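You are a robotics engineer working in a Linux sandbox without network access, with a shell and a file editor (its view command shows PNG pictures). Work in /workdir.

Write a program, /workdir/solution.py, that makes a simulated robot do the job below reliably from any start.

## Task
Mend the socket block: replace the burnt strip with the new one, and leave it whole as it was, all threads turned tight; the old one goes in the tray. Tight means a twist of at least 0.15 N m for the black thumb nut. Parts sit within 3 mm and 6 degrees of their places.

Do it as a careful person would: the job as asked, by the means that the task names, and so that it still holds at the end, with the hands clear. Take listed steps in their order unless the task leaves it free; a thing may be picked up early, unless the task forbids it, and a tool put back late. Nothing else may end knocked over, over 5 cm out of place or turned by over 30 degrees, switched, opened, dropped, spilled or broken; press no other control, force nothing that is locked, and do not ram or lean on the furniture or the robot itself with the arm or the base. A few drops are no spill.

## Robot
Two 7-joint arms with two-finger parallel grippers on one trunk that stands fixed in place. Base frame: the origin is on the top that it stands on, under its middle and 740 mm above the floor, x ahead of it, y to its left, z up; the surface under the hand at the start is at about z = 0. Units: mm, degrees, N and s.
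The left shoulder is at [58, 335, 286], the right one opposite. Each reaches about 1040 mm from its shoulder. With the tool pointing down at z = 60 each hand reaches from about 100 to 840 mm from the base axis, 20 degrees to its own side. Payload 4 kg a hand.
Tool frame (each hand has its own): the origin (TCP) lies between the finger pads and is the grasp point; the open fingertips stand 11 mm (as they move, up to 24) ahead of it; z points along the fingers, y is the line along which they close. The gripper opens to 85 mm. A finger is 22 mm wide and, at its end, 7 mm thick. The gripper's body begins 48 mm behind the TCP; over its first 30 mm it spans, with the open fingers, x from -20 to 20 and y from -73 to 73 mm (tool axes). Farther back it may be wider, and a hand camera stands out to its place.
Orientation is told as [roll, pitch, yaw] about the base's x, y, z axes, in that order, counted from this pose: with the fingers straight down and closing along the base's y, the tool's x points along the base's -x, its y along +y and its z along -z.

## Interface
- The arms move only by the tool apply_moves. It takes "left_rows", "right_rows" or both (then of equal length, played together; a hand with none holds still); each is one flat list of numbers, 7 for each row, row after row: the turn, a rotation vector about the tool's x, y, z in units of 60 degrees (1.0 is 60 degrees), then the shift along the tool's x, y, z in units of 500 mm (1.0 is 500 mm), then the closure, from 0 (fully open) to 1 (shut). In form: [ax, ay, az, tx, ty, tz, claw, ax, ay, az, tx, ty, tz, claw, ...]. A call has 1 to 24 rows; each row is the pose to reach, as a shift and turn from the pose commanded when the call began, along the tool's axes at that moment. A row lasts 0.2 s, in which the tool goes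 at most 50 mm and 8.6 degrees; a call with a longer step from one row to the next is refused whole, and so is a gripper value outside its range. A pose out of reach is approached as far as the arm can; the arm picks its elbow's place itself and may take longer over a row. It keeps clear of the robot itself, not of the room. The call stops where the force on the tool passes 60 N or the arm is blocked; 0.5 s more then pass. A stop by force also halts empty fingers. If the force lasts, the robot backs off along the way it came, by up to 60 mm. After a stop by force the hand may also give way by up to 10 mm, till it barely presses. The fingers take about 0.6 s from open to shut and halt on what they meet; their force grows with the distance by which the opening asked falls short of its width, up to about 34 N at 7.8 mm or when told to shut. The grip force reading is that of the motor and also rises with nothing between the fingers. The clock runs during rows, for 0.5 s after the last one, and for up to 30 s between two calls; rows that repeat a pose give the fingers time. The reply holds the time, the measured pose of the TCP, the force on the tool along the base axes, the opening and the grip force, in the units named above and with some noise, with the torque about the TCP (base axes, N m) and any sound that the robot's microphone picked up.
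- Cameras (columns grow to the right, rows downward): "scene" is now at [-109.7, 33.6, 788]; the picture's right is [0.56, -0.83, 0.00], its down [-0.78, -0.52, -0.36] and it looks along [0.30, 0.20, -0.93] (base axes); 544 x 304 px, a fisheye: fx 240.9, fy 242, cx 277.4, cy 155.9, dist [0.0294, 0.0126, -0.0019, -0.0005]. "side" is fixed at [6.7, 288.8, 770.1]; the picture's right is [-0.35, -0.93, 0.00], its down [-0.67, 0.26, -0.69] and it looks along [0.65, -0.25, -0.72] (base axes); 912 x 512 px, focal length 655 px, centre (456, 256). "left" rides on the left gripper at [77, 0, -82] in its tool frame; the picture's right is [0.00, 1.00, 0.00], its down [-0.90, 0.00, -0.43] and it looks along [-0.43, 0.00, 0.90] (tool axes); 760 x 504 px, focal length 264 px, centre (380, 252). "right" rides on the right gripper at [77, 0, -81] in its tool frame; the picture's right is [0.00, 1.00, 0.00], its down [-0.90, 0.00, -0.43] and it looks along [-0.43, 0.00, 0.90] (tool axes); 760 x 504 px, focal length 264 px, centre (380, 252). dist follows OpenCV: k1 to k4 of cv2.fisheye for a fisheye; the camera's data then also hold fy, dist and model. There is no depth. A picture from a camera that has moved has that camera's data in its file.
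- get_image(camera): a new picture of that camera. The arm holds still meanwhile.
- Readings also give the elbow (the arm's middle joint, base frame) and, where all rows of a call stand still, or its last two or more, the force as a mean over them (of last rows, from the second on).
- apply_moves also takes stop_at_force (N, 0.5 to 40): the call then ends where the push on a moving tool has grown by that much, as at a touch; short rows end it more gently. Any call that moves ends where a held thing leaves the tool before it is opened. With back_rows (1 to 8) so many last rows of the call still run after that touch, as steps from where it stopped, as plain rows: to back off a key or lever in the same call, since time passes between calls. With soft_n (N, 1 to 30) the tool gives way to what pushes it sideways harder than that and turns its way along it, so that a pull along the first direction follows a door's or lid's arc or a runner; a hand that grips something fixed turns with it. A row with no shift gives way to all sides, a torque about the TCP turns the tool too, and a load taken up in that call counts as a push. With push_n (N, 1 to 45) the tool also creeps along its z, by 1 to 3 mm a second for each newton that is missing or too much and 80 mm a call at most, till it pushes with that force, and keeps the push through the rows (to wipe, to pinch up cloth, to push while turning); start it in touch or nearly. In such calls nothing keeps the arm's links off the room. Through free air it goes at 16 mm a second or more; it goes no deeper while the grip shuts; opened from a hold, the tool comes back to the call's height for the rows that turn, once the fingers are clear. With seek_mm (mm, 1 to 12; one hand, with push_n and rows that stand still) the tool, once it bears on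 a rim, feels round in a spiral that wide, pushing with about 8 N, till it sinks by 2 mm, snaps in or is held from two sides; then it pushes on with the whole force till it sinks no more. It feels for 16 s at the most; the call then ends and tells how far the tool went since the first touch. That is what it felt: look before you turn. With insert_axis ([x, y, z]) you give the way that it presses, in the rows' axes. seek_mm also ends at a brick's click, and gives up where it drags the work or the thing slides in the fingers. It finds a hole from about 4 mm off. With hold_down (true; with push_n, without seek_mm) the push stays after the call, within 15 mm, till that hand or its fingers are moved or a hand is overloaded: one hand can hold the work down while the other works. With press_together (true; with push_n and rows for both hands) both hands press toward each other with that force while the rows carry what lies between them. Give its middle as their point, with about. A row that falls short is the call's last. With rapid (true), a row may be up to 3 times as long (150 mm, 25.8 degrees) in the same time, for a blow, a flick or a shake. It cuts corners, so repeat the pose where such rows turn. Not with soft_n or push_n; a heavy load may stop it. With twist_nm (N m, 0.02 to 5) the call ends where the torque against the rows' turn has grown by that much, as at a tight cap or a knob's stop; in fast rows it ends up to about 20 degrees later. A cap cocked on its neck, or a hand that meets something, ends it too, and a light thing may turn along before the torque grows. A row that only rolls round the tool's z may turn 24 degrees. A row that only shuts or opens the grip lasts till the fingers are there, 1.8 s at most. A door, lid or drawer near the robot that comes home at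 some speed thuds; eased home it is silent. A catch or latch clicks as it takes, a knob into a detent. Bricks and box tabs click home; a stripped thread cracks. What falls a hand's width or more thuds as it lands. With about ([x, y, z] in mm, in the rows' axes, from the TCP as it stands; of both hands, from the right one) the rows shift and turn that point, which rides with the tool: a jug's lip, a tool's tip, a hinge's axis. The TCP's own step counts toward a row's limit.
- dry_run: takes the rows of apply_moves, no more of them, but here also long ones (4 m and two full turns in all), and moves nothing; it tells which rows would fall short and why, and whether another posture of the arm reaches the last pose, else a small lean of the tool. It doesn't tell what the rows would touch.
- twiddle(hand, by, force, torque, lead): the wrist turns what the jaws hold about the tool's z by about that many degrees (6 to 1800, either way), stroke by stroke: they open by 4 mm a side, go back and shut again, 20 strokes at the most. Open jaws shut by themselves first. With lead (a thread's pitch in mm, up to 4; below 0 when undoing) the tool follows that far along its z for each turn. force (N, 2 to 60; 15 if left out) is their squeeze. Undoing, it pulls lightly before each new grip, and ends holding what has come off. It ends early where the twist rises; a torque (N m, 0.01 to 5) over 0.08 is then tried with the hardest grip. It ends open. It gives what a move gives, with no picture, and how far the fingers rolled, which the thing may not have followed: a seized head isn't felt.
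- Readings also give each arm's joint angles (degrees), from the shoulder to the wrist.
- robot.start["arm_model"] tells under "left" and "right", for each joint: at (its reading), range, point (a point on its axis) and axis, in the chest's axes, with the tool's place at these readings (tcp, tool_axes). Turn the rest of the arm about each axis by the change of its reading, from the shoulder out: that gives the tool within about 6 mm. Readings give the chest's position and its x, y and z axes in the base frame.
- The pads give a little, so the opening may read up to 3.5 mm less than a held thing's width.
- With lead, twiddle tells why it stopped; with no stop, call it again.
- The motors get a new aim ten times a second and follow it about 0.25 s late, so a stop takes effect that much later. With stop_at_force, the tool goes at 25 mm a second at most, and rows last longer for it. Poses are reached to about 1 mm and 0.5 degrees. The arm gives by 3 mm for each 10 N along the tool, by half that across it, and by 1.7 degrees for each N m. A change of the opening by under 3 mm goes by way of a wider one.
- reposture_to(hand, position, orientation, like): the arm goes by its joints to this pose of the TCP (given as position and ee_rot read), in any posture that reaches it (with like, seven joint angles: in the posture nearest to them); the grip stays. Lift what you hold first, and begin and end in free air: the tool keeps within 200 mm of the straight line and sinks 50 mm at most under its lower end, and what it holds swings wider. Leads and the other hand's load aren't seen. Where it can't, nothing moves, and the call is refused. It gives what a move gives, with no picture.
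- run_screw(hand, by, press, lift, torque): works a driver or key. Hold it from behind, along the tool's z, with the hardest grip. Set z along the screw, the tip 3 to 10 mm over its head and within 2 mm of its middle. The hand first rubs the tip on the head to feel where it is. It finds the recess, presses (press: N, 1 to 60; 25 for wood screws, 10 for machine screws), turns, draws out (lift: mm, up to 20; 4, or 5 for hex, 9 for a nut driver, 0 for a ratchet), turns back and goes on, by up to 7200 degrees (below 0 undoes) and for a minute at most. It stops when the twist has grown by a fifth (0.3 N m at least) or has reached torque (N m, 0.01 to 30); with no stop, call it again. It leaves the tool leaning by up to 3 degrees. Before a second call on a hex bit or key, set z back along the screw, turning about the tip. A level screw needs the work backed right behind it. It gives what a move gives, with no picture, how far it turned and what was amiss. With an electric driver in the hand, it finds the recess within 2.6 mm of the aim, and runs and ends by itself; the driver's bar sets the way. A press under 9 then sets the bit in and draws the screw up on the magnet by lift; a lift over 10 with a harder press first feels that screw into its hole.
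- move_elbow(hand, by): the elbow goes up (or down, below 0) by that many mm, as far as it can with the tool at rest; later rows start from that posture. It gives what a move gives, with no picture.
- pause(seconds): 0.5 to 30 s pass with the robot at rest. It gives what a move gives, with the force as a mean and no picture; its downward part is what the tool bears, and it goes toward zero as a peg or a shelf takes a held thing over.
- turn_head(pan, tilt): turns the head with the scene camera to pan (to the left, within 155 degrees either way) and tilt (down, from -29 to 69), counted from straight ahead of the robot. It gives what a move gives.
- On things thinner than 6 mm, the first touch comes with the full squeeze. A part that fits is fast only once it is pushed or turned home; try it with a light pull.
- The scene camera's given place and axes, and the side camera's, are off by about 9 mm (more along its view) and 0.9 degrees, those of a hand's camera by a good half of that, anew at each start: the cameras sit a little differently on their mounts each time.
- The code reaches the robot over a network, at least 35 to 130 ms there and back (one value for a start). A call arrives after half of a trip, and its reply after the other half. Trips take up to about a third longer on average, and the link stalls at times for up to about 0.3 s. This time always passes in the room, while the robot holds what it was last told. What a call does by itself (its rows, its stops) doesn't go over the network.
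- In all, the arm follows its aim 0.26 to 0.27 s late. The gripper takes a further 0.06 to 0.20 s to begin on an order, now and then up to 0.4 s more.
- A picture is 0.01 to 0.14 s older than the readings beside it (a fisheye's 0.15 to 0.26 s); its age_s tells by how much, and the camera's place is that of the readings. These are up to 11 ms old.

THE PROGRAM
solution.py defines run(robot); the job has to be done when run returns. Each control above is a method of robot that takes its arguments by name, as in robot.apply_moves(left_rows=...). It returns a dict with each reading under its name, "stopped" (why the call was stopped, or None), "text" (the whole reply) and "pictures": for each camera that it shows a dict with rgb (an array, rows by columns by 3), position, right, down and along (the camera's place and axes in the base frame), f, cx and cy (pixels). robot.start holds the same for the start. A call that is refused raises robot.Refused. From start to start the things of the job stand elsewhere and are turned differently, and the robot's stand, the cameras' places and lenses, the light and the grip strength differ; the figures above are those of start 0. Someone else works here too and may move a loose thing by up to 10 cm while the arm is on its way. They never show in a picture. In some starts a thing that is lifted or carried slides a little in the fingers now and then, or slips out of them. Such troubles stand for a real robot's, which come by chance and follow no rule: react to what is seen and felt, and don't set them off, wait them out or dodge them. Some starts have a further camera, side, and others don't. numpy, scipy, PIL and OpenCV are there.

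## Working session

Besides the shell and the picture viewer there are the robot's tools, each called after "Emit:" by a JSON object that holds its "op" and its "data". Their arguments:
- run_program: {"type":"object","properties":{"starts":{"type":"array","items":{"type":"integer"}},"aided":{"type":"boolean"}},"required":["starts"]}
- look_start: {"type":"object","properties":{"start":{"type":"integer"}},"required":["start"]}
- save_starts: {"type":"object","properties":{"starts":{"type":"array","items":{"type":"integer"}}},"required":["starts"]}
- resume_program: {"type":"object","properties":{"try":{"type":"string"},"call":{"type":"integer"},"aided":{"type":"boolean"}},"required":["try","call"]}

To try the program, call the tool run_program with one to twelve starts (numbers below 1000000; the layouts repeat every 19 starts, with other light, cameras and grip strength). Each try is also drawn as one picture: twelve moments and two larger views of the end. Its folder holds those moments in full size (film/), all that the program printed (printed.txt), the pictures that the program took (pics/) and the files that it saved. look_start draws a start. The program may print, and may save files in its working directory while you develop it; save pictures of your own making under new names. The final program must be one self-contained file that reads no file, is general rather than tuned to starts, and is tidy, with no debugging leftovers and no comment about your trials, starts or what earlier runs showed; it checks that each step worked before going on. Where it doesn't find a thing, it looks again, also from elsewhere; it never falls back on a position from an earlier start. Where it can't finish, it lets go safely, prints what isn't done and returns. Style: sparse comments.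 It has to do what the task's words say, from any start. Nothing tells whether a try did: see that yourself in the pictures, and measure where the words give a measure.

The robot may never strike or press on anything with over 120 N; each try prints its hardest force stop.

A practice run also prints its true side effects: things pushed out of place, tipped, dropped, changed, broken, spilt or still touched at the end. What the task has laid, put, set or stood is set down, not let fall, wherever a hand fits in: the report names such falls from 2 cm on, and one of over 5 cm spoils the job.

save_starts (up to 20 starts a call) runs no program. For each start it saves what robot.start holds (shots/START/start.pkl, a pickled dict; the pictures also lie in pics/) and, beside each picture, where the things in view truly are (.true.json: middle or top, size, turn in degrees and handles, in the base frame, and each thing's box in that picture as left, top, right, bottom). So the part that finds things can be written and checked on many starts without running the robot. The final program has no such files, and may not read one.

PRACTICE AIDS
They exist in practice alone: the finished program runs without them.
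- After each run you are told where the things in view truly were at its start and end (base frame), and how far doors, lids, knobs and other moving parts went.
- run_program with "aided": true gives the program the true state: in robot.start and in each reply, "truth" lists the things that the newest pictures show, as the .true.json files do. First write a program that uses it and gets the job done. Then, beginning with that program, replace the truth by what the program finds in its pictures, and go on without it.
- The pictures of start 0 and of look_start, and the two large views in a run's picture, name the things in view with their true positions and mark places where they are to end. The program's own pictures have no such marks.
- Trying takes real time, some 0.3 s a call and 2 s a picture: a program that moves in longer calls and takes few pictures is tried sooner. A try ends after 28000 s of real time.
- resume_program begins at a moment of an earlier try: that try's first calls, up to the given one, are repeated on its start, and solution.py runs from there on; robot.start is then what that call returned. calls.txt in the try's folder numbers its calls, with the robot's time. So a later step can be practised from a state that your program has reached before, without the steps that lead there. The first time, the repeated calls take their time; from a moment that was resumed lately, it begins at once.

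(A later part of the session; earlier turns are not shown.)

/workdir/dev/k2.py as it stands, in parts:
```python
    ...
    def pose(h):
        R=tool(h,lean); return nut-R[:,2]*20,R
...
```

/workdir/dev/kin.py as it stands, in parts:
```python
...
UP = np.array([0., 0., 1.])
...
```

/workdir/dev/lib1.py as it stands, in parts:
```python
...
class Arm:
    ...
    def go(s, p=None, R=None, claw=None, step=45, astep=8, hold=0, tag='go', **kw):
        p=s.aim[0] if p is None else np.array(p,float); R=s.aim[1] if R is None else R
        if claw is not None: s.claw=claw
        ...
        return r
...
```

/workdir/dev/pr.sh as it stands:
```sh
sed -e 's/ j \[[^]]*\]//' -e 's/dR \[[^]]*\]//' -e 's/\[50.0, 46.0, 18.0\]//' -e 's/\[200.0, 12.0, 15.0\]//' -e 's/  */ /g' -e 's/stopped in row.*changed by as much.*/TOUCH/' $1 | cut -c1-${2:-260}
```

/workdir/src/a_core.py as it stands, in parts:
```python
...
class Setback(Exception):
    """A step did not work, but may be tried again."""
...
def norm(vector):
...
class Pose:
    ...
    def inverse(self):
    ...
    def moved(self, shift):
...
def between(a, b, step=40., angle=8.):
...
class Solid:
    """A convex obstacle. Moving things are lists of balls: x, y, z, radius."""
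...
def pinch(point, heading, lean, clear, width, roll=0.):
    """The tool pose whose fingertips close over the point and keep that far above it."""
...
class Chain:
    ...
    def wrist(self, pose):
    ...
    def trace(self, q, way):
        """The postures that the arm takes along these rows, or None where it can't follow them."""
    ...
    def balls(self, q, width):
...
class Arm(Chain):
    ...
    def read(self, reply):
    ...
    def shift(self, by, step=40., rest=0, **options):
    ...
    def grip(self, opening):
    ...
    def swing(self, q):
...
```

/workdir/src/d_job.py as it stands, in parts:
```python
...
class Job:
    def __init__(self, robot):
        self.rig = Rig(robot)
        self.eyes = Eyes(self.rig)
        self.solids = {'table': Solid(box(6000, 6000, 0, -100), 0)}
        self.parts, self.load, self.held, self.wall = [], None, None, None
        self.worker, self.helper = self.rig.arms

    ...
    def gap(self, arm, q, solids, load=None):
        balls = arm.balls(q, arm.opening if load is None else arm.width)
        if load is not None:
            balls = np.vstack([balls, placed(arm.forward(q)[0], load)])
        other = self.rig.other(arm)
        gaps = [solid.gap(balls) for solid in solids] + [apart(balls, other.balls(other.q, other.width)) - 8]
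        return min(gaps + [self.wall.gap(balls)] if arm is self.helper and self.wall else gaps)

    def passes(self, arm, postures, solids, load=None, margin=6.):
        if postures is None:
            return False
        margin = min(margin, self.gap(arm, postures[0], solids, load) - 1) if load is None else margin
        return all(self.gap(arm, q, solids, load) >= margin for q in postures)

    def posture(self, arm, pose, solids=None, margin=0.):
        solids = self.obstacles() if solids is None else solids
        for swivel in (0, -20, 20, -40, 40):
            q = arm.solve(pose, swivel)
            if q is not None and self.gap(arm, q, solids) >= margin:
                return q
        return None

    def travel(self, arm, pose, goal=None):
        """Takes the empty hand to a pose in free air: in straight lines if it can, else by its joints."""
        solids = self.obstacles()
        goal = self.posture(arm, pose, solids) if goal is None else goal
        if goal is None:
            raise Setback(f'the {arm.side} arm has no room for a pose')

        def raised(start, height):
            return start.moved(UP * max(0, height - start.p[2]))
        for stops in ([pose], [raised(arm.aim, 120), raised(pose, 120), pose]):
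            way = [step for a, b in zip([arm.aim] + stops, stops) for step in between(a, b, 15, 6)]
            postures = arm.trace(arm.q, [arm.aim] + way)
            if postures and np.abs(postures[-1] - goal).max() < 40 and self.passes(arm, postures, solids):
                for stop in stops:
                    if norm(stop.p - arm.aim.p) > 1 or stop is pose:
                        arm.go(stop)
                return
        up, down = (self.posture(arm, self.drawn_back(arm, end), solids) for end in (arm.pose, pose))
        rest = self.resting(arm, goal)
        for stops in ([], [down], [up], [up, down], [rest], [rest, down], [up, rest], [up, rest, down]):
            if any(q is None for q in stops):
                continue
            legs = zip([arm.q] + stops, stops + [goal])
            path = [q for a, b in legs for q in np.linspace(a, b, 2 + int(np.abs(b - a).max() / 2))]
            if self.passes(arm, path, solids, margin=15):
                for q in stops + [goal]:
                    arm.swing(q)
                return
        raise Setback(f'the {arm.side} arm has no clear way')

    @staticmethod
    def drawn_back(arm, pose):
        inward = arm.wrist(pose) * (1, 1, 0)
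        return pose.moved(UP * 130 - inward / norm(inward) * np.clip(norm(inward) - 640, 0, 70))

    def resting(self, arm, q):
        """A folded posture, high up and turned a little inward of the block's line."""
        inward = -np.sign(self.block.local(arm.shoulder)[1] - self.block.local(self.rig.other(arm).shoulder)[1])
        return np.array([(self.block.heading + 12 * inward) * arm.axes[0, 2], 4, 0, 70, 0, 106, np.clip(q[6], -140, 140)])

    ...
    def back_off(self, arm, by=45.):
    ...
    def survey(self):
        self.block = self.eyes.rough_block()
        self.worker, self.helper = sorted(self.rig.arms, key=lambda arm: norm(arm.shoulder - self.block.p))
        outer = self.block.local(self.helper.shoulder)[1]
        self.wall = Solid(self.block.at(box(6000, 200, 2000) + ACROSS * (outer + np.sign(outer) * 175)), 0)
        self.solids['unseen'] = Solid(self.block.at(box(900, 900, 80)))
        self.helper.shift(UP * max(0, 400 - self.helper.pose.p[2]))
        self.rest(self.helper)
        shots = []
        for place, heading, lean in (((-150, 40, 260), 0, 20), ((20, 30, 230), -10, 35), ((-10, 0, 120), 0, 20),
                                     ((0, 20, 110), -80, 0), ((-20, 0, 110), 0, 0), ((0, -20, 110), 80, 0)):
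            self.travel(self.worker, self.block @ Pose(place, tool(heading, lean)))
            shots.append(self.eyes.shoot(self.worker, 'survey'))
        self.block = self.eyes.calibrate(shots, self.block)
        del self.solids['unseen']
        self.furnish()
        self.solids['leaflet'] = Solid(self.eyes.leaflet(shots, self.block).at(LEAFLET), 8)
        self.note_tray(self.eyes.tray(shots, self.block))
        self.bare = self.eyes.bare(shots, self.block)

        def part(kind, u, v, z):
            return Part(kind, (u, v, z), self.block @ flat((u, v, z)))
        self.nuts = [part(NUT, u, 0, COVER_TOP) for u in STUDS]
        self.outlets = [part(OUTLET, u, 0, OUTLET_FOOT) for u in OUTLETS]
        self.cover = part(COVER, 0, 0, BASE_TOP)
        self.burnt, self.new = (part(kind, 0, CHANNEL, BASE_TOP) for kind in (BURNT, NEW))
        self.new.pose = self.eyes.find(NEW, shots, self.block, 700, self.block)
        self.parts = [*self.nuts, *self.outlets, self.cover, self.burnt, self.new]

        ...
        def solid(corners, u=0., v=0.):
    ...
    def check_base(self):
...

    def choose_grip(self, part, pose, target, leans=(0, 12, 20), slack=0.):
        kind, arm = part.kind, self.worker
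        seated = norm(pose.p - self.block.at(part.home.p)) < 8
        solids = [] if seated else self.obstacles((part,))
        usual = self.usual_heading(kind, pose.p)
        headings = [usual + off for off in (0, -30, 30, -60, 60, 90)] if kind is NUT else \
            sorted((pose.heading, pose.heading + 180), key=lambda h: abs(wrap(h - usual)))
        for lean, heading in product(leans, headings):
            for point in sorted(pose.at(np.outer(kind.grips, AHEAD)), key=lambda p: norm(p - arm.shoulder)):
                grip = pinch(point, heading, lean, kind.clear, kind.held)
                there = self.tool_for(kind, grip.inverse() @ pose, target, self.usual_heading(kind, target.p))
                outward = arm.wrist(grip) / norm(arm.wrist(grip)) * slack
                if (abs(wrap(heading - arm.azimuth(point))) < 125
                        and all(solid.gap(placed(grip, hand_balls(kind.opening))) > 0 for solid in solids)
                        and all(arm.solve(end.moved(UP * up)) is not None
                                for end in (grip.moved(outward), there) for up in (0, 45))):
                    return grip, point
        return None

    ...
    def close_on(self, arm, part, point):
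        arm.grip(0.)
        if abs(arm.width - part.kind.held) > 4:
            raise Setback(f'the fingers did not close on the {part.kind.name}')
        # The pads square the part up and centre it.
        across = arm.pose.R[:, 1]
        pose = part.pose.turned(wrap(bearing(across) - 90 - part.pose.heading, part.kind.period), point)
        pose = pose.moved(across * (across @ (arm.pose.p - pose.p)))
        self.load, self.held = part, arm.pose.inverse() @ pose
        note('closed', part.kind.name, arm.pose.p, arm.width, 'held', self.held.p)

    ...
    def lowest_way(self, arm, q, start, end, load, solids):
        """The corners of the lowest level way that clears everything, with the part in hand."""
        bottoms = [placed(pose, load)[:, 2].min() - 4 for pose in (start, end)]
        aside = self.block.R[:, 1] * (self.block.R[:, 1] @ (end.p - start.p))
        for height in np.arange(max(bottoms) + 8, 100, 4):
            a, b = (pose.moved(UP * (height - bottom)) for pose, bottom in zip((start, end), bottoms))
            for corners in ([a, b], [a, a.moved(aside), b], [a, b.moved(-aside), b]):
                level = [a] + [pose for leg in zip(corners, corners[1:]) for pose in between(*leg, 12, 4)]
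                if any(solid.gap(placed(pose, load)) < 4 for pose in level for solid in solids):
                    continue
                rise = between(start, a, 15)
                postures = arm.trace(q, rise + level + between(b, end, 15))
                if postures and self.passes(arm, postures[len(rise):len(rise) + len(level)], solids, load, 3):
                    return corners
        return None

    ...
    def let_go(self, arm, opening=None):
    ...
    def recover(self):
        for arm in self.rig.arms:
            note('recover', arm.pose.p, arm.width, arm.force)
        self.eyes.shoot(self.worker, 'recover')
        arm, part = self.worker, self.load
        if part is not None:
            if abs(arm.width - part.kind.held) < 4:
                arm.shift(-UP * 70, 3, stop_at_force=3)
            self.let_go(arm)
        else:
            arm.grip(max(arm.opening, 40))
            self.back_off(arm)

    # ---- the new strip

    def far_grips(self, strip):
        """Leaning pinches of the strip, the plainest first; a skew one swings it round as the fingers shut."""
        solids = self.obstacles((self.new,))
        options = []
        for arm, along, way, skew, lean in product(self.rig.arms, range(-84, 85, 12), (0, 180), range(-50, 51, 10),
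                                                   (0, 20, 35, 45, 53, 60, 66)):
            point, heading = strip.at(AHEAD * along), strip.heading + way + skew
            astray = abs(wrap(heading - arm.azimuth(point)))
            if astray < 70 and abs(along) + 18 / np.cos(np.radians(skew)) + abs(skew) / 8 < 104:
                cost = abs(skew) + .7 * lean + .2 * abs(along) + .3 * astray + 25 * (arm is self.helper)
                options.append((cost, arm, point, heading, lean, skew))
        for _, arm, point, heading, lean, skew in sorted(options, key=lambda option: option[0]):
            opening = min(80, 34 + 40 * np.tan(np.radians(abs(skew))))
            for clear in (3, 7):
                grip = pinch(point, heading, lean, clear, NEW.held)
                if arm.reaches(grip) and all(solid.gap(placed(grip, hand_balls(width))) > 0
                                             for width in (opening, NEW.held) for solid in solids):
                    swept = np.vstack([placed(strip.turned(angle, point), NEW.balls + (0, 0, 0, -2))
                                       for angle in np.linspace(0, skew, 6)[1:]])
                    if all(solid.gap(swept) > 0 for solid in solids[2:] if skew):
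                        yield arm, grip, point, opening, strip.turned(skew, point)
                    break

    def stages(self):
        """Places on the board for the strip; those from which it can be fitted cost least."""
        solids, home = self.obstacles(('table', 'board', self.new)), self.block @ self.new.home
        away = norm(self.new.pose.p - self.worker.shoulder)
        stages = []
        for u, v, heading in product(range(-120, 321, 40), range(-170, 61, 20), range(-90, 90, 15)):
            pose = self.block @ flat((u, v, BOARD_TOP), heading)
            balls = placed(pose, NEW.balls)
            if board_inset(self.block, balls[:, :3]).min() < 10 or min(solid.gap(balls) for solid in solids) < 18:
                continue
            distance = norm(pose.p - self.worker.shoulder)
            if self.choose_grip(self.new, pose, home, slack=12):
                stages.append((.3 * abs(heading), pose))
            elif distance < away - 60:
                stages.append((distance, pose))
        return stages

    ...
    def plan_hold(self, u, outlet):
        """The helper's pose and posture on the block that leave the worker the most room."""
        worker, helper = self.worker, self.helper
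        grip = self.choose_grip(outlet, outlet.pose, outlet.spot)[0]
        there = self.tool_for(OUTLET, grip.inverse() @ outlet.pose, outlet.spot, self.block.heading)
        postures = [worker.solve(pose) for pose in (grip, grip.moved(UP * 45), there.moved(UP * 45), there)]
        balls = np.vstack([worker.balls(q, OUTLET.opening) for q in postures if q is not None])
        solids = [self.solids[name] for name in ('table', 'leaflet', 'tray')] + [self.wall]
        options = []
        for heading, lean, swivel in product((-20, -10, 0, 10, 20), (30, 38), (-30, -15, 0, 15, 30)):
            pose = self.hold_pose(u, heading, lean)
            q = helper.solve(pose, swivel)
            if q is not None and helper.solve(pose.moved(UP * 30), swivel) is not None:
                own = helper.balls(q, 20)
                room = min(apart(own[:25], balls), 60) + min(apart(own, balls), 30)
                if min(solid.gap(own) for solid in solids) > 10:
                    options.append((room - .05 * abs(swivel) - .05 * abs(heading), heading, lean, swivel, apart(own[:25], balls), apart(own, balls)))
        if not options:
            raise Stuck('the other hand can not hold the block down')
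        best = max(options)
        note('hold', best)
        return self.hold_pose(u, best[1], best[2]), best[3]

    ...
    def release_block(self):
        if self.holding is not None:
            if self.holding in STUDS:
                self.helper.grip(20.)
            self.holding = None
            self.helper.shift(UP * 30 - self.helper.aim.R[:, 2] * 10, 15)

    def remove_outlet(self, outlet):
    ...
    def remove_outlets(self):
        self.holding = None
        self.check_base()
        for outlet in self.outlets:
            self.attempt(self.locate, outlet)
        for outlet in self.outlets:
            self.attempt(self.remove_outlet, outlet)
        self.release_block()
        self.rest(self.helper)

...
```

```bash
cd /workdir && python3 - <<'E'
s=open('src/d_job.py').read()
old=s[s.index("    def passes"):s.index("    def posture")]
new='''    def passes(self, arm, postures, solids, load=None, margin=6., ends=()):
        """Whether the arm keeps the margin all along, or as much of it as it has at the given ends."""
        if not postures:
            return False
        margin = min([margin] + [self.gap(arm, postures[end], solids) - 1.5 for end in ends])
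        return all(self.gap(arm, q, solids, load) >= margin for q in postures)

'''
s=s.replace(old,new)
old=s[s.index("            if postures and np.abs(postures[-1] - goal)"):s.index("    @staticmethod\n    def drawn_back")]
new='''            if postures and np.abs(postures[-1] - goal).max() < 40 and self.passes(arm, postures, solids, ends=(0, -1)):
                for stop in stops:
                    if norm(stop.p - arm.aim.p) > 1 or stop is pose:
                        arm.go(stop)
                return
        for vias, back, out in product(([], [self.resting(arm, goal)]), (0, 60, 130), (0, 60, 130)):
            leave, arrive = self.drawn_back(arm, arm.aim, out), self.drawn_back(arm, pose, back)
            first = arm.trace(arm.q, [arm.aim] + between(arm.aim, leave, 15))
            last = arm.trace(goal, [pose] + between(pose, arrive, 15))
            if not all(self.passes(arm, leg, solids, ends=(0,)) for leg in (first, last)):
                continue
            stops = [first[-1], *vias, last[-1]]
            path = [q for a, b in zip(stops, stops[1:]) for q in np.linspace(a, b, 2 + int(np.abs(b - a).max() / 2))]
            if self.passes(arm, path, solids, margin=20):
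                if out:
                    arm.go(leave)
                for q in stops[1:]:
                    arm.swing(q)
                arm.go(pose, 25)
                return
        raise Setback(f'the {arm.side} arm has no clear way')

'''
s=s.replace(old,new)
s=s.replace('''    def drawn_back(arm, pose):
        inward = arm.wrist(pose) * (1, 1, 0)
        return pose.moved(UP * 130 - inward / norm(inward) * np.clip(norm(inward) - 640, 0, 70))
''','''    def drawn_back(arm, pose, by):
        outward = arm.wrist(pose) * (1, 1, 0)
        return pose.moved(UP * by - outward / norm(outward) * np.clip(norm(outward) - 660, 0, by / 3))
''')
s=s.replace("""                cost = abs(skew) + .7 * lean + .2 * abs(along) + .3 * astray + 25 * (arm is self.helper)
""","""                stretch = max(0, norm(arm.wrist(pinch(point, heading, lean, 3, NEW.held))) - 700)
                cost = abs(skew) + .7 * lean + .2 * abs(along) + .3 * astray + .7 * stretch + 35 * (arm is self.helper)
""")
s=s.replace("""            if self.choose_grip(self.new, pose, home, slack=12):
                stages.append((.3 * abs(heading), pose))
""","""            if self.choose_grip(self.new, pose, home, (0,), 12):
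                stages.append((.3 * abs(heading), pose))
            elif self.choose_grip(self.new, pose, home, slack=12):
                stages.append((50 + .3 * abs(heading), pose))
""")
s=s.replace("target, leans=(0, 12, 20)","target, leans=(0, 12)")
open('src/d_job.py','w').write(s)
E
cat > dev/allfake.sh <<'E'
cd /workdir
(python3 dev/fake.py 0 1 2 3 4 5 6 7 8 9 > /tmp/f1.txt 2>&1 & python3 dev/fake.py 10 11 12 13 14 15 16 17 18 > /tmp/f2.txt 2>&1; wait); cat /tmp/f1.txt /tmp/f2.txt | grep -v -E "spot|strokes|hold \(" | sed -E 's/np.float64//g; s/([0-9]\.[0-9])[0-9]+/\1/g; s/  */ /g' | cut -c1-200
E
sh dev/allfake.sh
```

```text
 26 fetch left [955.7 23.8 34.5] -35.0 lean 59.9 80 [ 12. 75. 0. 45.6 -86. 19.8 97.7] to [601.7 -80. 34.5] -4.2e-14
0 OK sim 886 s, swings 3, pics 66, cpu 27
1 FAILED the right arm has no clear way sim 1 s, swings 0, pics 0, cpu 0
2 OK sim 720 s, swings 1, pics 63, cpu 6
 35 fetch left [ 854.9 -129.6 35.2] -50.9 lean 53.0 41.0 [ 22. 72.2 0. 45.5 -61.7 26.1 77.5] to [661.2 -52. 36.2] -29.9
3 OK sim 779 s, swings 4, pics 66, cpu 9
4 FAILED the right arm has no clear way sim 1 s, swings 0, pics 0, cpu 0
 26 fetch left [804.5 -73. 39. ] -4.2e-14 lean 34.9 34.0 [ 35.9 67.6 0. 41.4 28.3 45.1 -51.5] to [671.5 -40. 39. ] -4.2e-14
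5 OK sim 867 s, swings 0, pics 66, cpu 14
 26 fetch left [915. 45.9 37.7] -39.0 lean 45.0 48.5 [ 11.4 70.7 0. 41.7 -38.2 31.9 54. ] to [801.3 -16.3 37.7] -15.0
 49 fetch left [785.1 -11.9 39.3] -14.9 lean 20.0 34.0 [ 26.8 66.2 0. 37. 4.8 57.3 -13.7] to [745.2 -12. 39.3] -15.0
6 OK sim 886 s, swings 1, pics 69, cpu 17
 33 fetch right [777.1 -22. 39.3] 57.0 lean 20.0 34.0 [ 17.9 65.9 0. 37.8 -14.2 61.3 44.2] to [660.2 -0. 39.3] 1.4e-14
the right arm has no clear way; trying again
 !! cannot follow ['go', 'shift', 'back_off', 'recover'] [ 1.3 5.9 -12.9 62.2 1.4 112. -29.6]
7 FAILED the left arm fell short sim 35 s, swings 2, pics 8, cpu 5
 30 fetch right [968.8 -72.7 36.2] 17.0 lean 52.9 34.0 [15.3 72.5 0. 44.5 -8. 10.1 8.9] to [656.4 -30.3 36.2] 15.0
the right arm has no clear way; trying again
 !! cannot follow ['go', 'shift', 'back_off', 'recover'] [ 21.8 5.2 11.6 62.9 -1.1 112. 7.9]
8 FAILED the left arm fell short sim 32 s, swings 1, pics 8, cpu 4
 26 fetch right [910.3 19.1 36.2] 43.0 lean 52.9 48.5 [ 14.4 72.2 0. 45.3 -61.1 25.9 76.7] to [679.6 -24.1 36.2] 14.9
the right arm has no clear way; trying again
 !! cannot follow ['go', 'shift', 'back_off', 'recover'] [ 17.2 5.3 6.2 62.9 -0.6 111.9 -31.2]
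9 FAILED the left arm fell short sim 28 s, swings 0, pics 8, cpu 6
 28 fetch left [921. 16.2 37.7] -9.0 lean 45.0 34.0 [ 23.6 70.9 0. 41.1 24.1 26. -32.4] to [680.9 -20. 37.7] -1.4e-14
10 OK sim 869 s, swings 1, pics 66, cpu 15
11 OK sim 731 s, swings 4, pics 63, cpu 11
12 FAILED the right arm has no clear way sim 1 s, swings 0, pics 0, cpu 0
13 FAILED the right arm has no clear way sim 1 s, swings 0, pics 0, cpu 0
14 FAILED the right arm has no clear way sim 1 s, swings 0, pics 0, cpu 0
 30 fetch right [ 998.1 -140.4 34.7] 9.0 lean 52.9 67.5 [ 12.2 75. 0. 38.8 11.1 13.5 -12.8] to [691. -40. 36.2] -2.8e-14
the right arm has no clear way; trying again
 !! cannot follow ['go', 'shift', 'back_off', 'recover'] [ 17.6 5.3 6.6 62.8 -0.7 112. -1.3]
15 FAILED the left arm fell short sim 32 s, swings 1, pics 8, cpu 3
 27 fetch left [ 897.2 -118. 31. ] -19.0 lean 59.9 34.0 [ 31.9 74.2 0. 48.5 -79.7 -11.4 72.9] to [593.7 -40. 34.5] -1.4e-14
16 OK sim 881 s, swings 3, pics 66, cpu 10
17 OK sim 720 s, swings 1, pics 63, cpu 10
18 OK sim 714 s, swings 2, pics 63, cpu 10
```

```bash
cd /workdir && python3 - <<'E'
s=open('src/d_job.py').read()
s=s.replace("""        return min(gaps + [self.wall.gap(balls)] if arm is self.helper and self.wall else gaps)
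""","""        return -1e3 if arm is self.helper and self.wall.gap(balls) < 0 else min(gaps)
""")
s=s.replace("""        self.wall = Solid(self.block.at(box(6000, 200, 2000) + ACROSS * (outer + np.sign(outer) * 175)), 0)
""","""        # The room beyond the helper's shoulder is unknown, so that arm stays on this side of it.
        self.wall = Solid(self.block.at(box(6000, 200, 2000) + ACROSS * (outer + np.sign(outer) * 175)), 0)
        self.wall.margin = min(0, self.wall.gap(self.helper.balls(self.helper.q, 85)) - 5)
""")
s=s.replace("""for name in ('table', 'leaflet', 'tray')] + [self.wall]""","""for name in ('table', 'leaflet', 'tray')]""")
s=s.replace("if min(solid.gap(own) for solid in solids) > 10:","if min(solid.gap(own) for solid in solids) > 10 and self.wall.gap(own) > 0:")
old=s[s.index("        arm, part = self.worker, self.load\n        if part is not None:"):s.index("    # ---- the new strip")]
new='''        part = self.load
        for arm in self.rig.arms:
            if part is not None and arm is self.carrier:
                if abs(arm.width - part.kind.held) < 4:
                    arm.shift(-UP * 70, 3, stop_at_force=3)
                self.let_go(arm)
            elif arm.pose.p[2] < 110 and not (arm is self.helper and self.holding):
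                arm.grip(max(arm.opening, arm.width + 10))
                self.back_off(arm)

'''
s=s.replace(old,new)
s=s.replace("self.load, self.held = part, arm.pose.inverse() @ pose","self.carrier, self.load, self.held = arm, part, arm.pose.inverse() @ pose")
s=s.replace("self.parts, self.load, self.held, self.wall = [], None, None, None","self.parts, self.load, self.holding = [], None, None")
s=s.replace("        self.holding = None\n        self.check_base()\n","        self.check_base()\n")
open('src/d_job.py','w').write(s)
E
sh dev/allfake.sh
```

```text
 26 fetch left [955.7 23.8 34.5] -35.0 lean 59.9 80 [ 12. 75. 0. 45.6 -86. 19.8 97.7] to [601.7 -80. 34.5] -4.2e-14
0 OK sim 886 s, swings 3, pics 66, cpu 18
 30 fetch left [863. -61.1 37.7] -39.0 lean 45.0 34.0 [ 21.4 67.3 0. 49.7 -33.5 22.9 44. ] to [681.3 -36.3 37.7] -15.0
1 OK sim 874 s, swings 2, pics 66, cpu 9
2 OK sim 720 s, swings 1, pics 63, cpu 8
 35 fetch left [ 854.9 -129.6 35.2] -50.9 lean 53.0 41.0 [ 22. 72.2 0. 45.5 -61.7 26.1 77.5] to [661.2 -52. 36.2] -29.9
3 OK sim 779 s, swings 4, pics 66, cpu 15
 29 fetch left [851. 128.2 36.2] -68.0 lean 52.9 41.0 [ -3.6 74.8 0. 39. -59.3 61.8 99.7] to [570. -82.8 36.2] 14.9
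4 OK sim 887 s, swings 3, pics 66, cpu 36
 26 fetch left [804.5 -73. 39. ] -4.2e-14 lean 34.9 34.0 [ 35.9 67.6 0. 41.4 28.3 45.1 -51.5] to [671.5 -40. 39. ] -4.2e-14
5 OK sim 867 s, swings 0, pics 66, cpu 16
 26 fetch left [915. 45.9 37.7] -39.0 lean 45.0 48.5 [ 11.4 70.7 0. 41.7 -38.2 31.9 54. ] to [801.3 -16.3 37.7] -15.0
 49 fetch left [785.1 -11.9 39.3] -14.9 lean 20.0 34.0 [ 26.8 66.2 0. 37. 4.8 57.3 -13.7] to [745.2 -12. 39.3] -15.0
6 OK sim 886 s, swings 1, pics 69, cpu 22
 33 fetch right [777.1 -22. 39.3] 57.0 lean 20.0 34.0 [ 17.9 65.9 0. 37.8 -14.2 61.3 44.2] to [660.2 -0. 39.3] 1.4e-14
7 OK sim 780 s, swings 3, pics 66, cpu 15
 30 fetch right [968.8 -72.7 36.2] 17.0 lean 52.9 34.0 [15.3 72.5 0. 44.5 -8. 10.1 8.9] to [656.4 -30.3 36.2] 15.0
8 OK sim 880 s, swings 3, pics 66, cpu 11
 26 fetch right [910.3 19.1 36.2] 43.0 lean 52.9 48.5 [ 14.4 72.2 0. 45.3 -61.1 25.9 76.7] to [679.6 -24.1 36.2] 14.9
9 OK sim 880 s, swings 2, pics 66, cpu 12
 28 fetch left [921. 16.2 37.7] -9.0 lean 45.0 34.0 [ 23.6 70.9 0. 41.1 24.1 26. -32.4] to [680.9 -20. 37.7] -1.4e-14
10 OK sim 869 s, swings 1, pics 66, cpu 11
11 OK sim 731 s, swings 4, pics 63, cpu 7
 26 fetch left [882.1 74. 37.7] -51.0 lean 45.0 48.5 [ 6.2 69.2 0. 45.2 -48.7 41.5 75.5] to [681.3 -36.3 37.7] -15.0
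12 OK sim 874 s, swings 2, pics 66, cpu 9
 33 fetch left [949.8 -33.4 34.5] -32.9 lean 59.9 57.0 [ 17.7 76. 0. 43.2 -82.7 13.4 90.3] to [608.7 -43.1 34.5] 14.9
 !! cannot follow ['go', 'carry', 'set_down', 'fetch_strip'] [ 66.2 68.6 52.2 85.1 -168.1 7.5 111.8]
the left arm fell short; trying again
 !! cannot follow ['go', 'shift', 'recover', 'attempt'] [ 66.2 68.6 52.2 85.1 -168.1 7.5 111.8]
 67 fetch left [820.4 -49.5 111. ] -5.5 lean 34.9 34.0 [ 32.2 61.6 0. 41.3 20.6 47. -36.7] to [671.5 -40. 39. ] 0.0
13 OK sim 909 s, swings 4, pics 69, cpu 25
14 OK sim 853 s, swings 2, pics 63, cpu 12
 30 fetch right [ 998.1 -140.4 34.7] 9.0 lean 52.9 67.5 [ 12.2 75. 0. 38.8 11.1 13.5 -12.8] to [691. -40. 36.2] -2.8e-14
15 OK sim 887 s, swings 5, pics 66, cpu 19
 27 fetch left [ 897.2 -118. 31. ] -19.0 lean 59.9 34.0 [ 31.9 74.2 0. 48.5 -79.7 -11.4 72.9] to [593.7 -40. 34.5] -1.4e-14
16 OK sim 881 s, swings 3, pics 66, cpu 18
17 OK sim 720 s, swings 1, pics 63, cpu 13
18 OK sim 714 s, swings 2, pics 63, cpu 13
```

```bash
cd /workdir && python3 - <<'E'
s=open('src/d_job.py').read()
s=s.replace("""                if postures and self.passes(arm, postures[len(rise):len(rise) + len(level)], solids, load, 3):
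""","""                if (postures and np.abs(np.diff(postures, axis=0)).max() < 9
                        and self.passes(arm, postures[len(rise):len(rise) + len(level)], solids, load, 3)):
""")
open('src/d_job.py','w').write(s)
E
sh dev/allfake.sh | grep -v OK; grep -c OK /tmp/f1.txt /tmp/f2.txt; cat src/a_core.py src/b_parts.py src/c_truth.py src/d_job.py > solution.py
```

```text
 26 fetch left [955.7 35. 36.2] -35.0 lean 52.9 80 [ 11.9 75.1 0. 38.3 -50.3 24.1 62.1] to [631. -40. 36.2] -4.2e-14
 30 fetch left [863. -61.1 37.7] -39.0 lean 45.0 34.0 [ 21.4 67.3 0. 49.7 -33.5 22.9 44. ] to [681.3 -36.3 37.7] -15.0
 35 fetch left [ 854.9 -129.6 35.2] -50.9 lean 53.0 41.0 [ 22. 72.2 0. 45.5 -61.7 26.1 77.5] to [659.6 -75.9 36.2] -15.0
 29 fetch left [848. 120.5 43. ] -38.0 lean 34.9 67.5 [ 8.2 60.6 0. 56.8 -29.8 35.1 50.2] to [614.4 -18.4 43. ] -15.0
 26 fetch left [804.5 -73. 39. ] -4.2e-14 lean 34.9 34.0 [ 35.9 67.6 0. 41.4 28.3 45.1 -51.5] to [671.5 -40. 39. ] -4.2e-14
 26 fetch left [915. 45.9 37.7] -39.0 lean 45.0 48.5 [ 11.4 70.7 0. 41.7 -38.2 31.9 54. ] to [801.3 -16.3 37.7] -15.0
 49 fetch left [785.1 -11.9 39.3] -14.9 lean 20.0 34.0 [ 26.8 66.2 0. 37. 4.8 57.3 -13.7] to [745.2 -12. 39.3] -15.0
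 33 fetch right [777.1 -22. 39.3] 57.0 lean 20.0 34.0 [ 17.9 65.9 0. 37.8 -14.2 61.3 44.2] to [660.2 -0. 39.3] 1.4e-14
 30 fetch right [968.8 -72.7 36.2] 17.0 lean 52.9 34.0 [15.3 72.5 0. 44.5 -8. 10.1 8.9] to [656.4 -30.3 36.2] 15.0
 26 fetch right [910.3 19.1 36.2] 43.0 lean 52.9 48.5 [ 14.4 72.2 0. 45.3 -61.1 25.9 76.7] to [679. -40. 36.2] -2.8e-14
 28 fetch left [921. 16.2 37.7] -9.0 lean 45.0 34.0 [ 23.6 70.9 0. 41.1 24.1 26. -32.4] to [680.9 -20. 37.7] -1.4e-14
 26 fetch left [882.1 74. 37.7] -51.0 lean 45.0 48.5 [ 6.2 69.2 0. 45.2 -48.7 41.5 75.5] to [681.3 -36.3 37.7] -15.0
 33 fetch left [949.8 -33.4 34.5] -32.9 lean 59.9 57.0 [ 17.7 76. 0. 43.2 -82.7 13.4 90.3] to [ 568.7 -103.1 34.5] 14.9
 30 fetch right [ 998.1 -140.4 34.7] 9.0 lean 52.9 67.5 [ 12.2 75. 0. 38.8 11.1 13.5 -12.8] to [691. -40. 36.2] -2.8e-14
 27 fetch left [ 897.2 -118. 31. ] -19.0 lean 59.9 34.0 [ 31.9 74.2 0. 48.5 -79.7 -11.4 72.9] to [593.7 -40. 34.5] -1.4e-14
/tmp/f1.txt:10
/tmp/f2.txt:9
```

Emit:
{"op": "run_program", "data": {"starts": [19,30], "aided": true}}

```text
start 19: the program ran to its end; ended at 1137 s after 656 calls; force stops 0; side effects: none; picture: runs/013_start19/film.png
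truly, at the start (base frame, mm): new strip middle [973.0, -22.0, 18.0], turned 95.0 degrees; orange block cover middle [655.0, 70.0, 30.0], turned 180.0 degrees; white outlet middle [725.0, 70.0, 43.0], turned 180.0 degrees; white outlet middle [655.0, 70.0, 43.0], turned 180.0 degrees; white outlet middle [585.0, 70.0, 43.0], turned 180.0 degrees; black thumb nut middle [786.0, 70.0, 49.0], turned -180.0 degrees; black thumb nut middle [524.0, 70.0, 49.0], turned -180.0 degrees; tray top [372.0, -68.0, 14.0], turned 0.0 degrees; tray middle [372.0, -68.0, 21.0], turned -180.0 degrees; grey socket block base middle [630.0, 92.0, 32.0], turned 180.0 degrees; socket block leaflet middle [739.0, -283.0, 133.0], turned -171.0 degrees; plywood repair board middle [655.0, 10.0, 8.0], turned -180.0 degrees
truly, at the end (base frame, mm): new strip middle [657.0, 84.0, 26.0], turned 179.0 degrees; orange block cover middle [657.0, 69.0, 30.0], turned 180.0 degrees; white outlet middle [727.0, 69.0, 43.0], turned 179.0 degrees; white outlet middle [657.0, 70.0, 43.0], turned 180.0 degrees; white outlet middle [587.0, 70.0, 43.0], turned 179.0 degrees; black thumb nut middle [788.0, 69.0, 49.0], turned -161.0 degrees; black thumb nut middle [526.0, 71.0, 49.0], turned -126.0 degrees; burnt strip middle [373.0, -69.0, 22.0], turned 180.0 degrees; tray top [373.0, -68.0, 14.0], turned 0.0 degrees
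786.6  76.2  77. ] [-1.5 -1.3  0.3] [ 0.   0.  -0.1] None
946 do 5.82 False -80.1 [786.7  75.5  76.2] [0.  0.1 0.6] [-0.1  0.  -0. ] None
955 do 5.49 False -80.36774782763834 [786.8  76.1  75.3] [-3.4  0.1 -0.3] [0. 0. 0.] None
965 do 5.15 False -80.26840427399395 [786.7  76.4  75.1] [-1.7  0.6 -1.2] [ 0.   0.1 -0.1] None
975 do 4.82 False -80.26741929439666 [786.9  76.3  75.2] [-2.6  2.1  2.3] [0.1 0.1 0. ] None
984 do 4.49 False -80.33338071604112 [786.9  76.1  73.7] [-2.2  0.  -2.3] [ 0. -0. -0.] None
994 do 4.15 False -80.33549711683617 [787.   76.9  74.2] [-1.5  0.2 -0.6] [-0.  0. -0.] None
1004 do 3.82 False -80.10260687098656 [787.1  76.5  73. ] [-2.3 -0.1  0.4] [0. 0. 0.] None
1014 do 3.49 False -80.36741929439668 [786.9  75.8  72.4] [-3.5  2.   0.3] [ 0.1 -0.1 -0. ] None
1024 do 3.15 False -79.93370955618124 [786.6  77.   73.3] [-1.8  1.4  0. ] [ 0.   0.  -0.1] None
1034 do 2.82 False -80.23370955618122 [786.7  76.9  72.5] [ 0.  -0.1  1.6] [0.  0.1 0. ] None
1043 do 2.49 False -80.3680761545042 [787.1  77.1  72.8] [-3.9  0.   0.9] [ 0.  -0.1 -0. ] None
1054 do 2.15 False -80.33370955618122 [785.7  77.   71.9] [-2.7  3.1  1.3] [ 0.2 -0.1 -0. ] None
1063 do 1.82 False -80.23403798557891 [787.   75.8  72.1] [-1.6 -0.9  2.5] [-0.1  0.1 -0. ] None
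1073 do 1.49 False -80.50162219819165 [787.3  76.2  71.8] [-5.1  0.6  2.5] [-0. -0. -0.] None
1085 do 1.15 False -80.20211469012585 [787.1  75.7  70.4] [-1.3 -0.5  0.5] [ 0.   0.1 -0. ] None
1097 do 0.82 False -80.30359029349128 [786.4  75.3  72.1] [-2.6  1.2  3.8] [0.1 0.2 0. ] None
1108 do 0.49 False -80.43387382247312 [786.3  74.5  71.9] [-1.1 -0.2  2.5] [ 0. -0. -0.] None
1118 do 0.15 True -26.797393129013457 [782.5  71.6  71.5] [-0.1  0.3  1.1] [ 0.   0.  -0.1] stopped in row 14 (left hand): the torque grew by the amount asked; the commanded pose is now the measured one
1120    creep -29.26318998001571 [-0.1 -0.   0.6] [ 0.1 -0.1  0. ] 24.0 None
1121    creep -32.16253415261406 [0.4 0.4 2.1] [ 0.1 -0.   0.2] 24.0 None
1122    creep -35.16253415261407 [-0.3 -0.2  2.9] [ 0.  -0.2  0.1] 24.0 None
1123    creep -38.196409706508774 [-0.8  0.1  2.6] [ 0.  -0.   0.2] 24.0 None
1125    creep -40.896409706508734 [ 0.4 -0.3  2.9] [-0.   0.   0.2] 24.0 None
1126    creep -43.99591846786052 [-0.1 -0.1  2.5] [-0.   0.2  0.2] 24.0 None
1127    creep -47.03126781489186 [ 1.5 -0.9  1.8] [-0.1 -0.1  0.2] 24.0 None
1128    creep -49.69999999999999 [-0.3 -1.6  1.7] [-0.  -0.2  0.4] 24.0 None
1134 base [657.  69.   0.] 0.0

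start 30: the program ran to its end; ended at 874 s after 534 calls; force stops 0; side effects: none; picture: runs/013_start30/film.png
truly, at the start (base frame, mm): new strip middle [562.0, 445.0, 18.0], turned -167.0 degrees; orange block cover middle [414.0, 442.0, 30.0], turned -135.0 degrees; white outlet middle [463.0, 491.0, 43.0], turned -135.0 degrees; white outlet middle [414.0, 442.0, 43.0], turned -135.0 degrees; white outlet middle [364.0, 392.0, 43.0], turned -135.0 degrees; black thumb nut middle [506.0, 534.0, 49.0], turned -135.0 degrees; black thumb nut middle [321.0, 349.0, 49.0], turned -135.0 degrees; tray top [311.0, 144.0, 14.0], turned 45.0 degrees; tray middle [311.0, 144.0, 21.0], turned -135.0 degrees; grey socket block base middle [381.0, 439.0, 32.0], turned -135.0 degrees; plywood repair board middle [456.0, 399.0, 8.0], turned -135.0 degrees; socket block leaflet middle [684.0, 203.0, 133.0], turned -140.0 degrees
truly, at the end (base frame, mm): new strip middle [404.0, 451.0, 26.0], turned -135.0 degrees; orange block cover middle [414.0, 441.0, 30.0], turned -135.0 degrees; white outlet middle [463.0, 490.0, 43.0], turned -135.0 degrees; white outlet middle [414.0, 441.0, 43.0], turned -136.0 degrees; white outlet middle [364.0, 392.0, 43.0], turned -135.0 degrees; black thumb nut middle [507.0, 533.0, 49.0], turned -71.0 degrees; black thumb nut middle [320.0, 349.0, 49.0], turned -77.0 degrees; burnt strip middle [311.0, 144.0, 22.0], turned -135.0 degrees; tray top [311.0, 144.0, 14.0], turned 45.0 degrees
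 -81.49895280298057 [-1.5  0.7  0.1] [-0.1  0.1  0.1] 24.0 None
702    creep -84.39860371674973 [-0.3  0.8 -0.1] [ 0.1 -0.  -0. ] 24.0 None
703    creep -87.39842919649612 [-1.5  0.4 -0.2] [0.  0.1 0.1] 24.0 None
704    creep 269.6010472049944 [-1.   0.3  0.2] [ 0.  -0.1  0.1] 24.0 None
705    creep 266.80104720499435 [-1.8  1.  -0.2] [ 0.2 -0.2  0. ] 24.0 None
706    creep 263.80104719701944 [-0.8  1.9  0. ] [ 0.  -0.   0.2] 24.0 None
708    creep 260.90261798457226 [-2.5  1.2 -0.1] [ 0.  -0.2  0.3] 24.0 None
716 located thumb nut [421. 619.   0.] -23.0 shift 0.6
722 closed thumb nut [421.6 619.4  25.9] 24.8 held [-0.7 -0.  25.9]
725 lifted [421.3 619.5  86.3] [-0.1  0.1 -0. ] 24.8
733 seat (0, 0) [ 0.4  0.5 -0.3] [-0.1 -0.2 -0.6] 
736 do 6.0 False 233.6 [506.6 534.1  73.5] [-0.2  0.5 -3. ] [-0.1 -0.1 -0. ] None
748 do 5.57 False 233.5 [506.7 533.3  72.8] [-1.4 -0.3  0.9] [ 0.1 -0.   0. ] None
762 do 4.73 False 233.50034906709092 [506.1 533.4  72.8] [1.  1.7 0.6] [0.1 0.  0. ] None
775 do 3.9 False 233.29895279500562 [506.7 533.4  71.6] [-1.5  0.2 -0.4] [-0.  -0.1 -0. ] None
787 do 3.07 False 233.50069813311853 [506.6 533.5  70.4] [-0.4 -0.5  0.9] [ 0.1 -0.  -0. ] None
800 do 2.23 False 233.39999999999998 [506.6 533.6  70. ] [-0.6 -0.7 -0.6] [ 0. -0. -0.] None
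822 do 1.4 False 233.50034906709092 [506.6 533.6  69.2] [ 1.4  1.7 -0.7] [0.1 0.  0. ] None
842 do 0.57 True -37.30157080350391 [506.4 533.4  68.1] [-0.7  0.4 -1.1] [ 0.1 -0.1 -0.1] stopped in row 19 (left hand): the torque grew by the amount asked; the commanded pose is now the measured one
843    creep -39.70157080350387 [-0.3 -0.7  0.2] [-0.   0.   0.1] 25.8 None
844    creep -42.901570803503915 [0.2 0.1 0.7] [-0.   0.1  0.1] 25.8 None
846    creep -45.80157080350392 [-0.   0.3  0.5] [-0.1  0.1  0.1] 25.8 None
847    creep -48.70104720499435 [0.4 0.1 0.4] [-0.1  0.   0.2] 25.8 None
848    creep -51.40104720499437 [ 0.4 -0.4  0.7] [-0.1  0.   0.1] 25.8 None
849    creep -54.40069813311854 [-0.2  0.   0.2] [-0.1  0.1  0.2] 25.8 None
850    creep -57.50034906709095 [ 0.  -0.2  0.8] [ 0.1 -0.1  0.3] 25.8 None
852    creep -60.30000000000001 [ 0.6 -0.4  0.8] [ 0.1 -0.2  0.3] 25.8 None
853    creep -63.40052359691478 [ 0.2 -0.5  0.8] [-0.1  0.3  0.2] 25.8 None
854    creep -66.40052359691481 [ 0.  -0.1  0.4] [-0.1  0.2  0.3] 25.9 None
855    creep -69.4 [0.3 0.5 0.5] [ 0.1 -0.1  0.3] 25.9 None
856    creep -72.40034906709093 [ 0.4 -0.1  0.6] [-0.2  0.1  0.2] 25.9 None
871 base [414.1 440.9   0. ] 45.0
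```

```bash
cd /workdir && ls runs/013_start19 && sed -E 's/([0-9]\.[0-9]{2})[0-9]+/\1/g; s/np.float64//g; s/  */ /g; s/stopped in row.*/STOP/' runs/013_start19/printed.txt | grep -v -E " undo | do [0-9]|spot" | cut -c1-170 | head -120
```

```text
calls.txt
film
film.png
log.pkl
pics
printed.txt
solution.py
23 located new strip [973. -22. 10.] -85.0 shift 0.0
27 fetch left [955.7 35. 36.2] -35.00 lean 52.99 80 [ 11.9 75.1 0. 38.3 -50.2 24.1 62. ] to [631. -40. 36.2] -4.26e-14
70 closed new strip [956.5 34.5 40.8] 12.5 held [13. 0. 69.]
72 lifted [954.4 34.2 49.1] [ 0. -0.2 -0.3] 11.9
78 set down True [-0.5 0.3 4.5] [-0.6 0.2 0.2]
93 located new strip [702. -38. 10.] 1.0 shift 8.6
96 located thumb nut [786. 70. 42.] -0.0 shift 0.0
96 strokes 20 -20.07 60
102 closed thumb nut [784.5 76.6 71. ] 25.6 held [-3.8 0. 29.5]
112 closed thumb nut [785.3 77.6 70.9] 25.7 held [-2.7 0. 29.4]
122 closed thumb nut [785.3 76.2 70.6] 25.4 held [-3.7 0. 28.4]
132 closed thumb nut [784.5 76.8 70.9] 24.0 held [-3.1 0. 28.6]
142 closed thumb nut [785.4 76. 71.8] 25.6 held [-4. 0. 28.8]
151 closed thumb nut [785.1 76.6 72.8] 25.8 held [-3.8 0. 29.6]
161 closed thumb nut [784. 76. 72.5] 23.8 held [-3.8 0. 28.9]
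170 closed thumb nut [784.4 75.7 72.7] 25.8 held [-4.2 -0. 28.7]
180 closed thumb nut [785. 75.4 72.8] 25.8 held [-4.6 0. 28.3]
189 closed thumb nut [784.9 75.9 73.2] 24.0 held [-4.1 0. 28.5]
199 closed thumb nut [784.6 75.9 74.7] 25.8 held [-4.3 0. 29.7]
209 closed thumb nut [784.8 76.5 74.3] 26.0 held [-3.6 0. 29.2]
219 closed thumb nut [785.4 75.3 73.9] 24.1 held [-4.6 0. 28. ]
230 closed thumb nut [785. 75.1 74.1] 25.6 held [-4.5 -0. 27.9]
240 closed thumb nut [784.3 76. 73.7] 25.7 held [-3.6 0. 27.5]
250 closed thumb nut [785.2 74.9 74.8] 24.2 held [-4.8 0. 27.8]
260 closed thumb nut [784.7 75.8 75.9] 25.6 held [-4.2 0. 28.9]
269 closed thumb nut [784.5 75.4 75.2] 25.8 held [-4.3 0. 27.8]
279 closed thumb nut [784.8 75.8 76.4] 24.1 held [-4.2 -0. 28.7]
284 pull [780.5 64.5 79.8] [ 0.8 0.4 -0.3]
286 lifted [780.9 64.4 92.7] [-0.1 0.1 0.1] 24.1
292 set down True [ 1.1 -0.6 0.4] [-0.9 -0.5 0.1]
298 located thumb nut [524. 69. 42.] 0.0 shift 1.0
298 strokes 0 -29.74 150
306 closed thumb nut [523.1 69.1 68.7] 26.2 held [-1. -0. 26.7]
318 closed thumb nut [524.5 69.5 69.8] 24.8 held [ 0.3 0. 27. ]
331 closed thumb nut [523.8 69.3 69.7] 25.8 held [-0.3 0. 26. ]
344 closed thumb nut [523.7 69.1 70.3] 25.5 held [-0.5 -0. 25.8]
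357 closed thumb nut [524.1 69.4 71.8] 24.2 held [ 0. 0. 26.5]
369 closed thumb nut [524.4 70. 72.4] 25.5 held [ 0.4 0. 26.2]
382 closed thumb nut [524.3 69.3 73.5] 25.7 held [ 0.2 -0. 26.5]
395 closed thumb nut [524.1 69.4 74.2] 23.9 held [ 0. 0. 26.4]
401 pull [523.3 69.5 77.9] [ 0.9 -0.4 -0.2]
403 lifted [523. 69.7 86.3] [-0.3 0.1 0. ] 23.9
411 set down True [ 0.4 -0.4 0.2] [ 0.5 -0.4 -0.1]
420 located cover [654. 70. 18.] 0.0 shift 1.0
428 closed cover [654. 69.2 47.3] 58.2 held [-0.2 -0. 29.3]
430 lifted [654.3 70. 90.3] [ 0.1 0. -0.6] 58.2
436 set down True [-1.2 -1.3 -0.1] [ 0.5 -0.1 -0.2]
442 base [654. 70. 0.] 0.0
445 located outlet [724. 70. 34.] 0.0 shift 1.0
447 located outlet [654. 70. 34.] 0.0 shift 1.0
448 located outlet [584. 70. 34.] 0.0 shift 1.0
451 hold (89.5, 10, 38, 0, (69.69), (69.69))
463 holding [ 0.5 0.7 -0.7] [-3.3 -2.1 9.8] 0.1 [ 37. 48.4 -18.4 97.7 90.4 34.9 65.1]
471 closed outlet [724.5 70.2 65.4] 38.1 held [-0.4 -0. 31.4]
473 pulled [ 0.2 0. -0.2] pop [-2.3 -1.4 12.1]
474 lifted [724.4 70.1 79.1] [-0.4 0.1 0. ] 38.1
479 set down True [ 0.5 -0.2 0.7] [-0.8 0.3 0.4]
490 closed outlet [653.4 70.6 64.6] 37.9 held [ 0.5 0. 30.6]
492 pulled [-0. 0.1 -0.3] pop [-1.1 -0.9 12. ]
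493 lifted [652.6 70.4 78.5] [-0.3 0.2 0.3] 37.9
498 set down True [ 1.7 -1.6 0.5] [-0.2 0. 0.6]
503 hold (90.0, 0, 38, 0, (89.26), (43.89))
514 holding [ 1.4 0.8 -4. ] [-3.3 -4. 10.6] 5.7 [ 45.6 48.9 -17.6 100.1 85.3 43.6 52.9]
524 closed outlet [583.6 70.1 65. ] 37.8 held [ 0.5 0. 31. ]
525 pulled [-0. 0.6 0.3] [-2.9 -3.8 12.4]
527 lifted [584.8 69.4 78.8] [-0.1 0.4 -0.2] 37.8
532 set down True [-0.7 -0.3 0.6] [0.2 0.7 0.2]
547 base [656. 70. 0.] 0.0
548 located burnt strip [656. 84. 18.] -0.0 shift 1.0
555 closed burnt strip [621.5 82.8 50.8] 11.8 held [34.4 0. 32.9]
557 lifted [620.5 83.6 75.4] [-0.1 -0.3 -0.1] 11.8
566 set down True [-0.7 -1. 0.1] [-0.1 0.4 0.7]
572 base [657. 69. 0.] 0.0
574 located new strip [702. -38. 10.] 1.0 shift 0.0
585 closed new strip [666.6 -37.9 43.5] 11.9 held [35.5 -0. 33.4]
587 lifted [666.1 -38.8 78.3] [-0.1 0.2 -0.1] 11.9
596 seat (0, 0) [ 1.2 -0.9 4.1] [0. 1.4 0.1] 
602 seat (0, 1.3) [-0.4 1.2 0.1] [ 1. -0.6 -0.7] 
607 located new strip [657. 84. 18.] 0.0 shift 0.5
609 located outlet [727. 200. 0.] 0.0 shift 1.6
619 closed outlet [726.5 200.1 31.5] 38.1 held [ 0.4 0. 31.5]
621 lifted [724.8 200.2 76.5] [ 0. -0.1 -0.2] 38.1
626 seat (0, 0) [-0.1 0.3 4.3] [-0.7 0.8 1. ] 
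631 seat (0, 1.3) [-1. 1.2 -0.6] [ 0.3 -0.4 0.8] snap
636 located outlet [726. 70. 34.] 0.0 shift 0.6
637 located outlet [659. 198. 0.] -0.0 shift 2.4
643 closed outlet [659.2 198.7 31.5] 37.9 held [-0.1 0. 31.5]
645 lifted [656.8 198.1 77.1] [-0.1 0.1 0. ] 37.9
652 seat (0, 0) [-0.4 1.3 -1. ] [0.6 0.1 0.7] snap
656 located outlet [656. 70. 34.] -0.0 shift 1.2
658 located outlet [586. 199. 0.] 0.0 shift 1.9
665 closed outlet [585.7 197.8 31.3] 37.7 held [ 0.2 0. 31.3]
668 lifted [585.6 198.3 76.3] [-0.5 0.1 -0.1] 37.7
676 seat (0, 0) [ 0.3 -0.8 5.3] [-1.3 1.6 0. ] 
682 seat (0, 1.3) [-0.8 1.3 3.4] [-2.5 -0.1 -0.2] 
688 seat (0, -1.3) [ 0.8 -1.9 5.9] [ 0.3 -1. 0.3] 
693 seat (1.5, 0) [2.2 0.3 5.8] [0.6 0. 1.2] 
700 seat (-1.5, 0) [-0.8 -0.3 4. ] [0.5 0.8 1. ] 
the outlet does not go into its place; trying again
700 recover [585.9 68.7 69.3] 37.7 [0.5 0.8 1. ]
700 recover [ 388.3 -260. 479. ] 20.0 [-0.2 -0.4 -0.2]
705 located outlet [586. 69. 35.] 0.0 shift 3.0
713 closed outlet [586.1 69.1 66.7] 37.7 held [ 0.1 0. 31.7]
714 lifted [586.3 70.4 74. ] [-0.3 0.2 -0.4] 37.7
722 seat (0, 0) [-0.2 -0.1 4.4] [-0.4 -0.1 -0.4] 
728 seat (0, 1.3) [-0.8 0.8 -0.3] [-0.2 -0.7 0.4] snap
732 located outlet [586. 70. 34.] 0.0 shift 0.4
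734 base [657. 69. 0.] 0.0
737 located cover [654. 289. 0.] 0.0 shift 0.4
747 closed cover [653.7 288.5 29. ] 58.0 held [ 0.3 0. 29. ]
750 lifted [653. 290.3 90. ] [ 0. 0.1 -0.8] 58.0
762 seat (0, 0) [-0.3 -0.4 0. ] [-1.3 0.7 0.8] 
767 located cover [657. 69. 18.] 0.0 shift 0.4
770 located thumb nut [526. 199. 0.] -82.0 shift 1.0
776 closed thumb nut [526.3 199. 27.2] 23.9 held [-0.2 0. 27.2]
779 lifted [525. 198.2 86.2] [-0.2 -0.4 -0.1] 23.9
784 seat (0, 0) [-0.3 0.3 0. ] [-0.6 0.2 0.4] 
894 creep 254.99 [-1.1 0.2 0.4] [-0. 0. 0.1] 25.8 None
896 creep 251.80 [-0.2 0.6 -0.1] [ 0. -0. 0.1] 25.8 None
898 creep 248.89 [-1.1 0.6 -1. ] [0. 0. 0.1] 25.8 None
```

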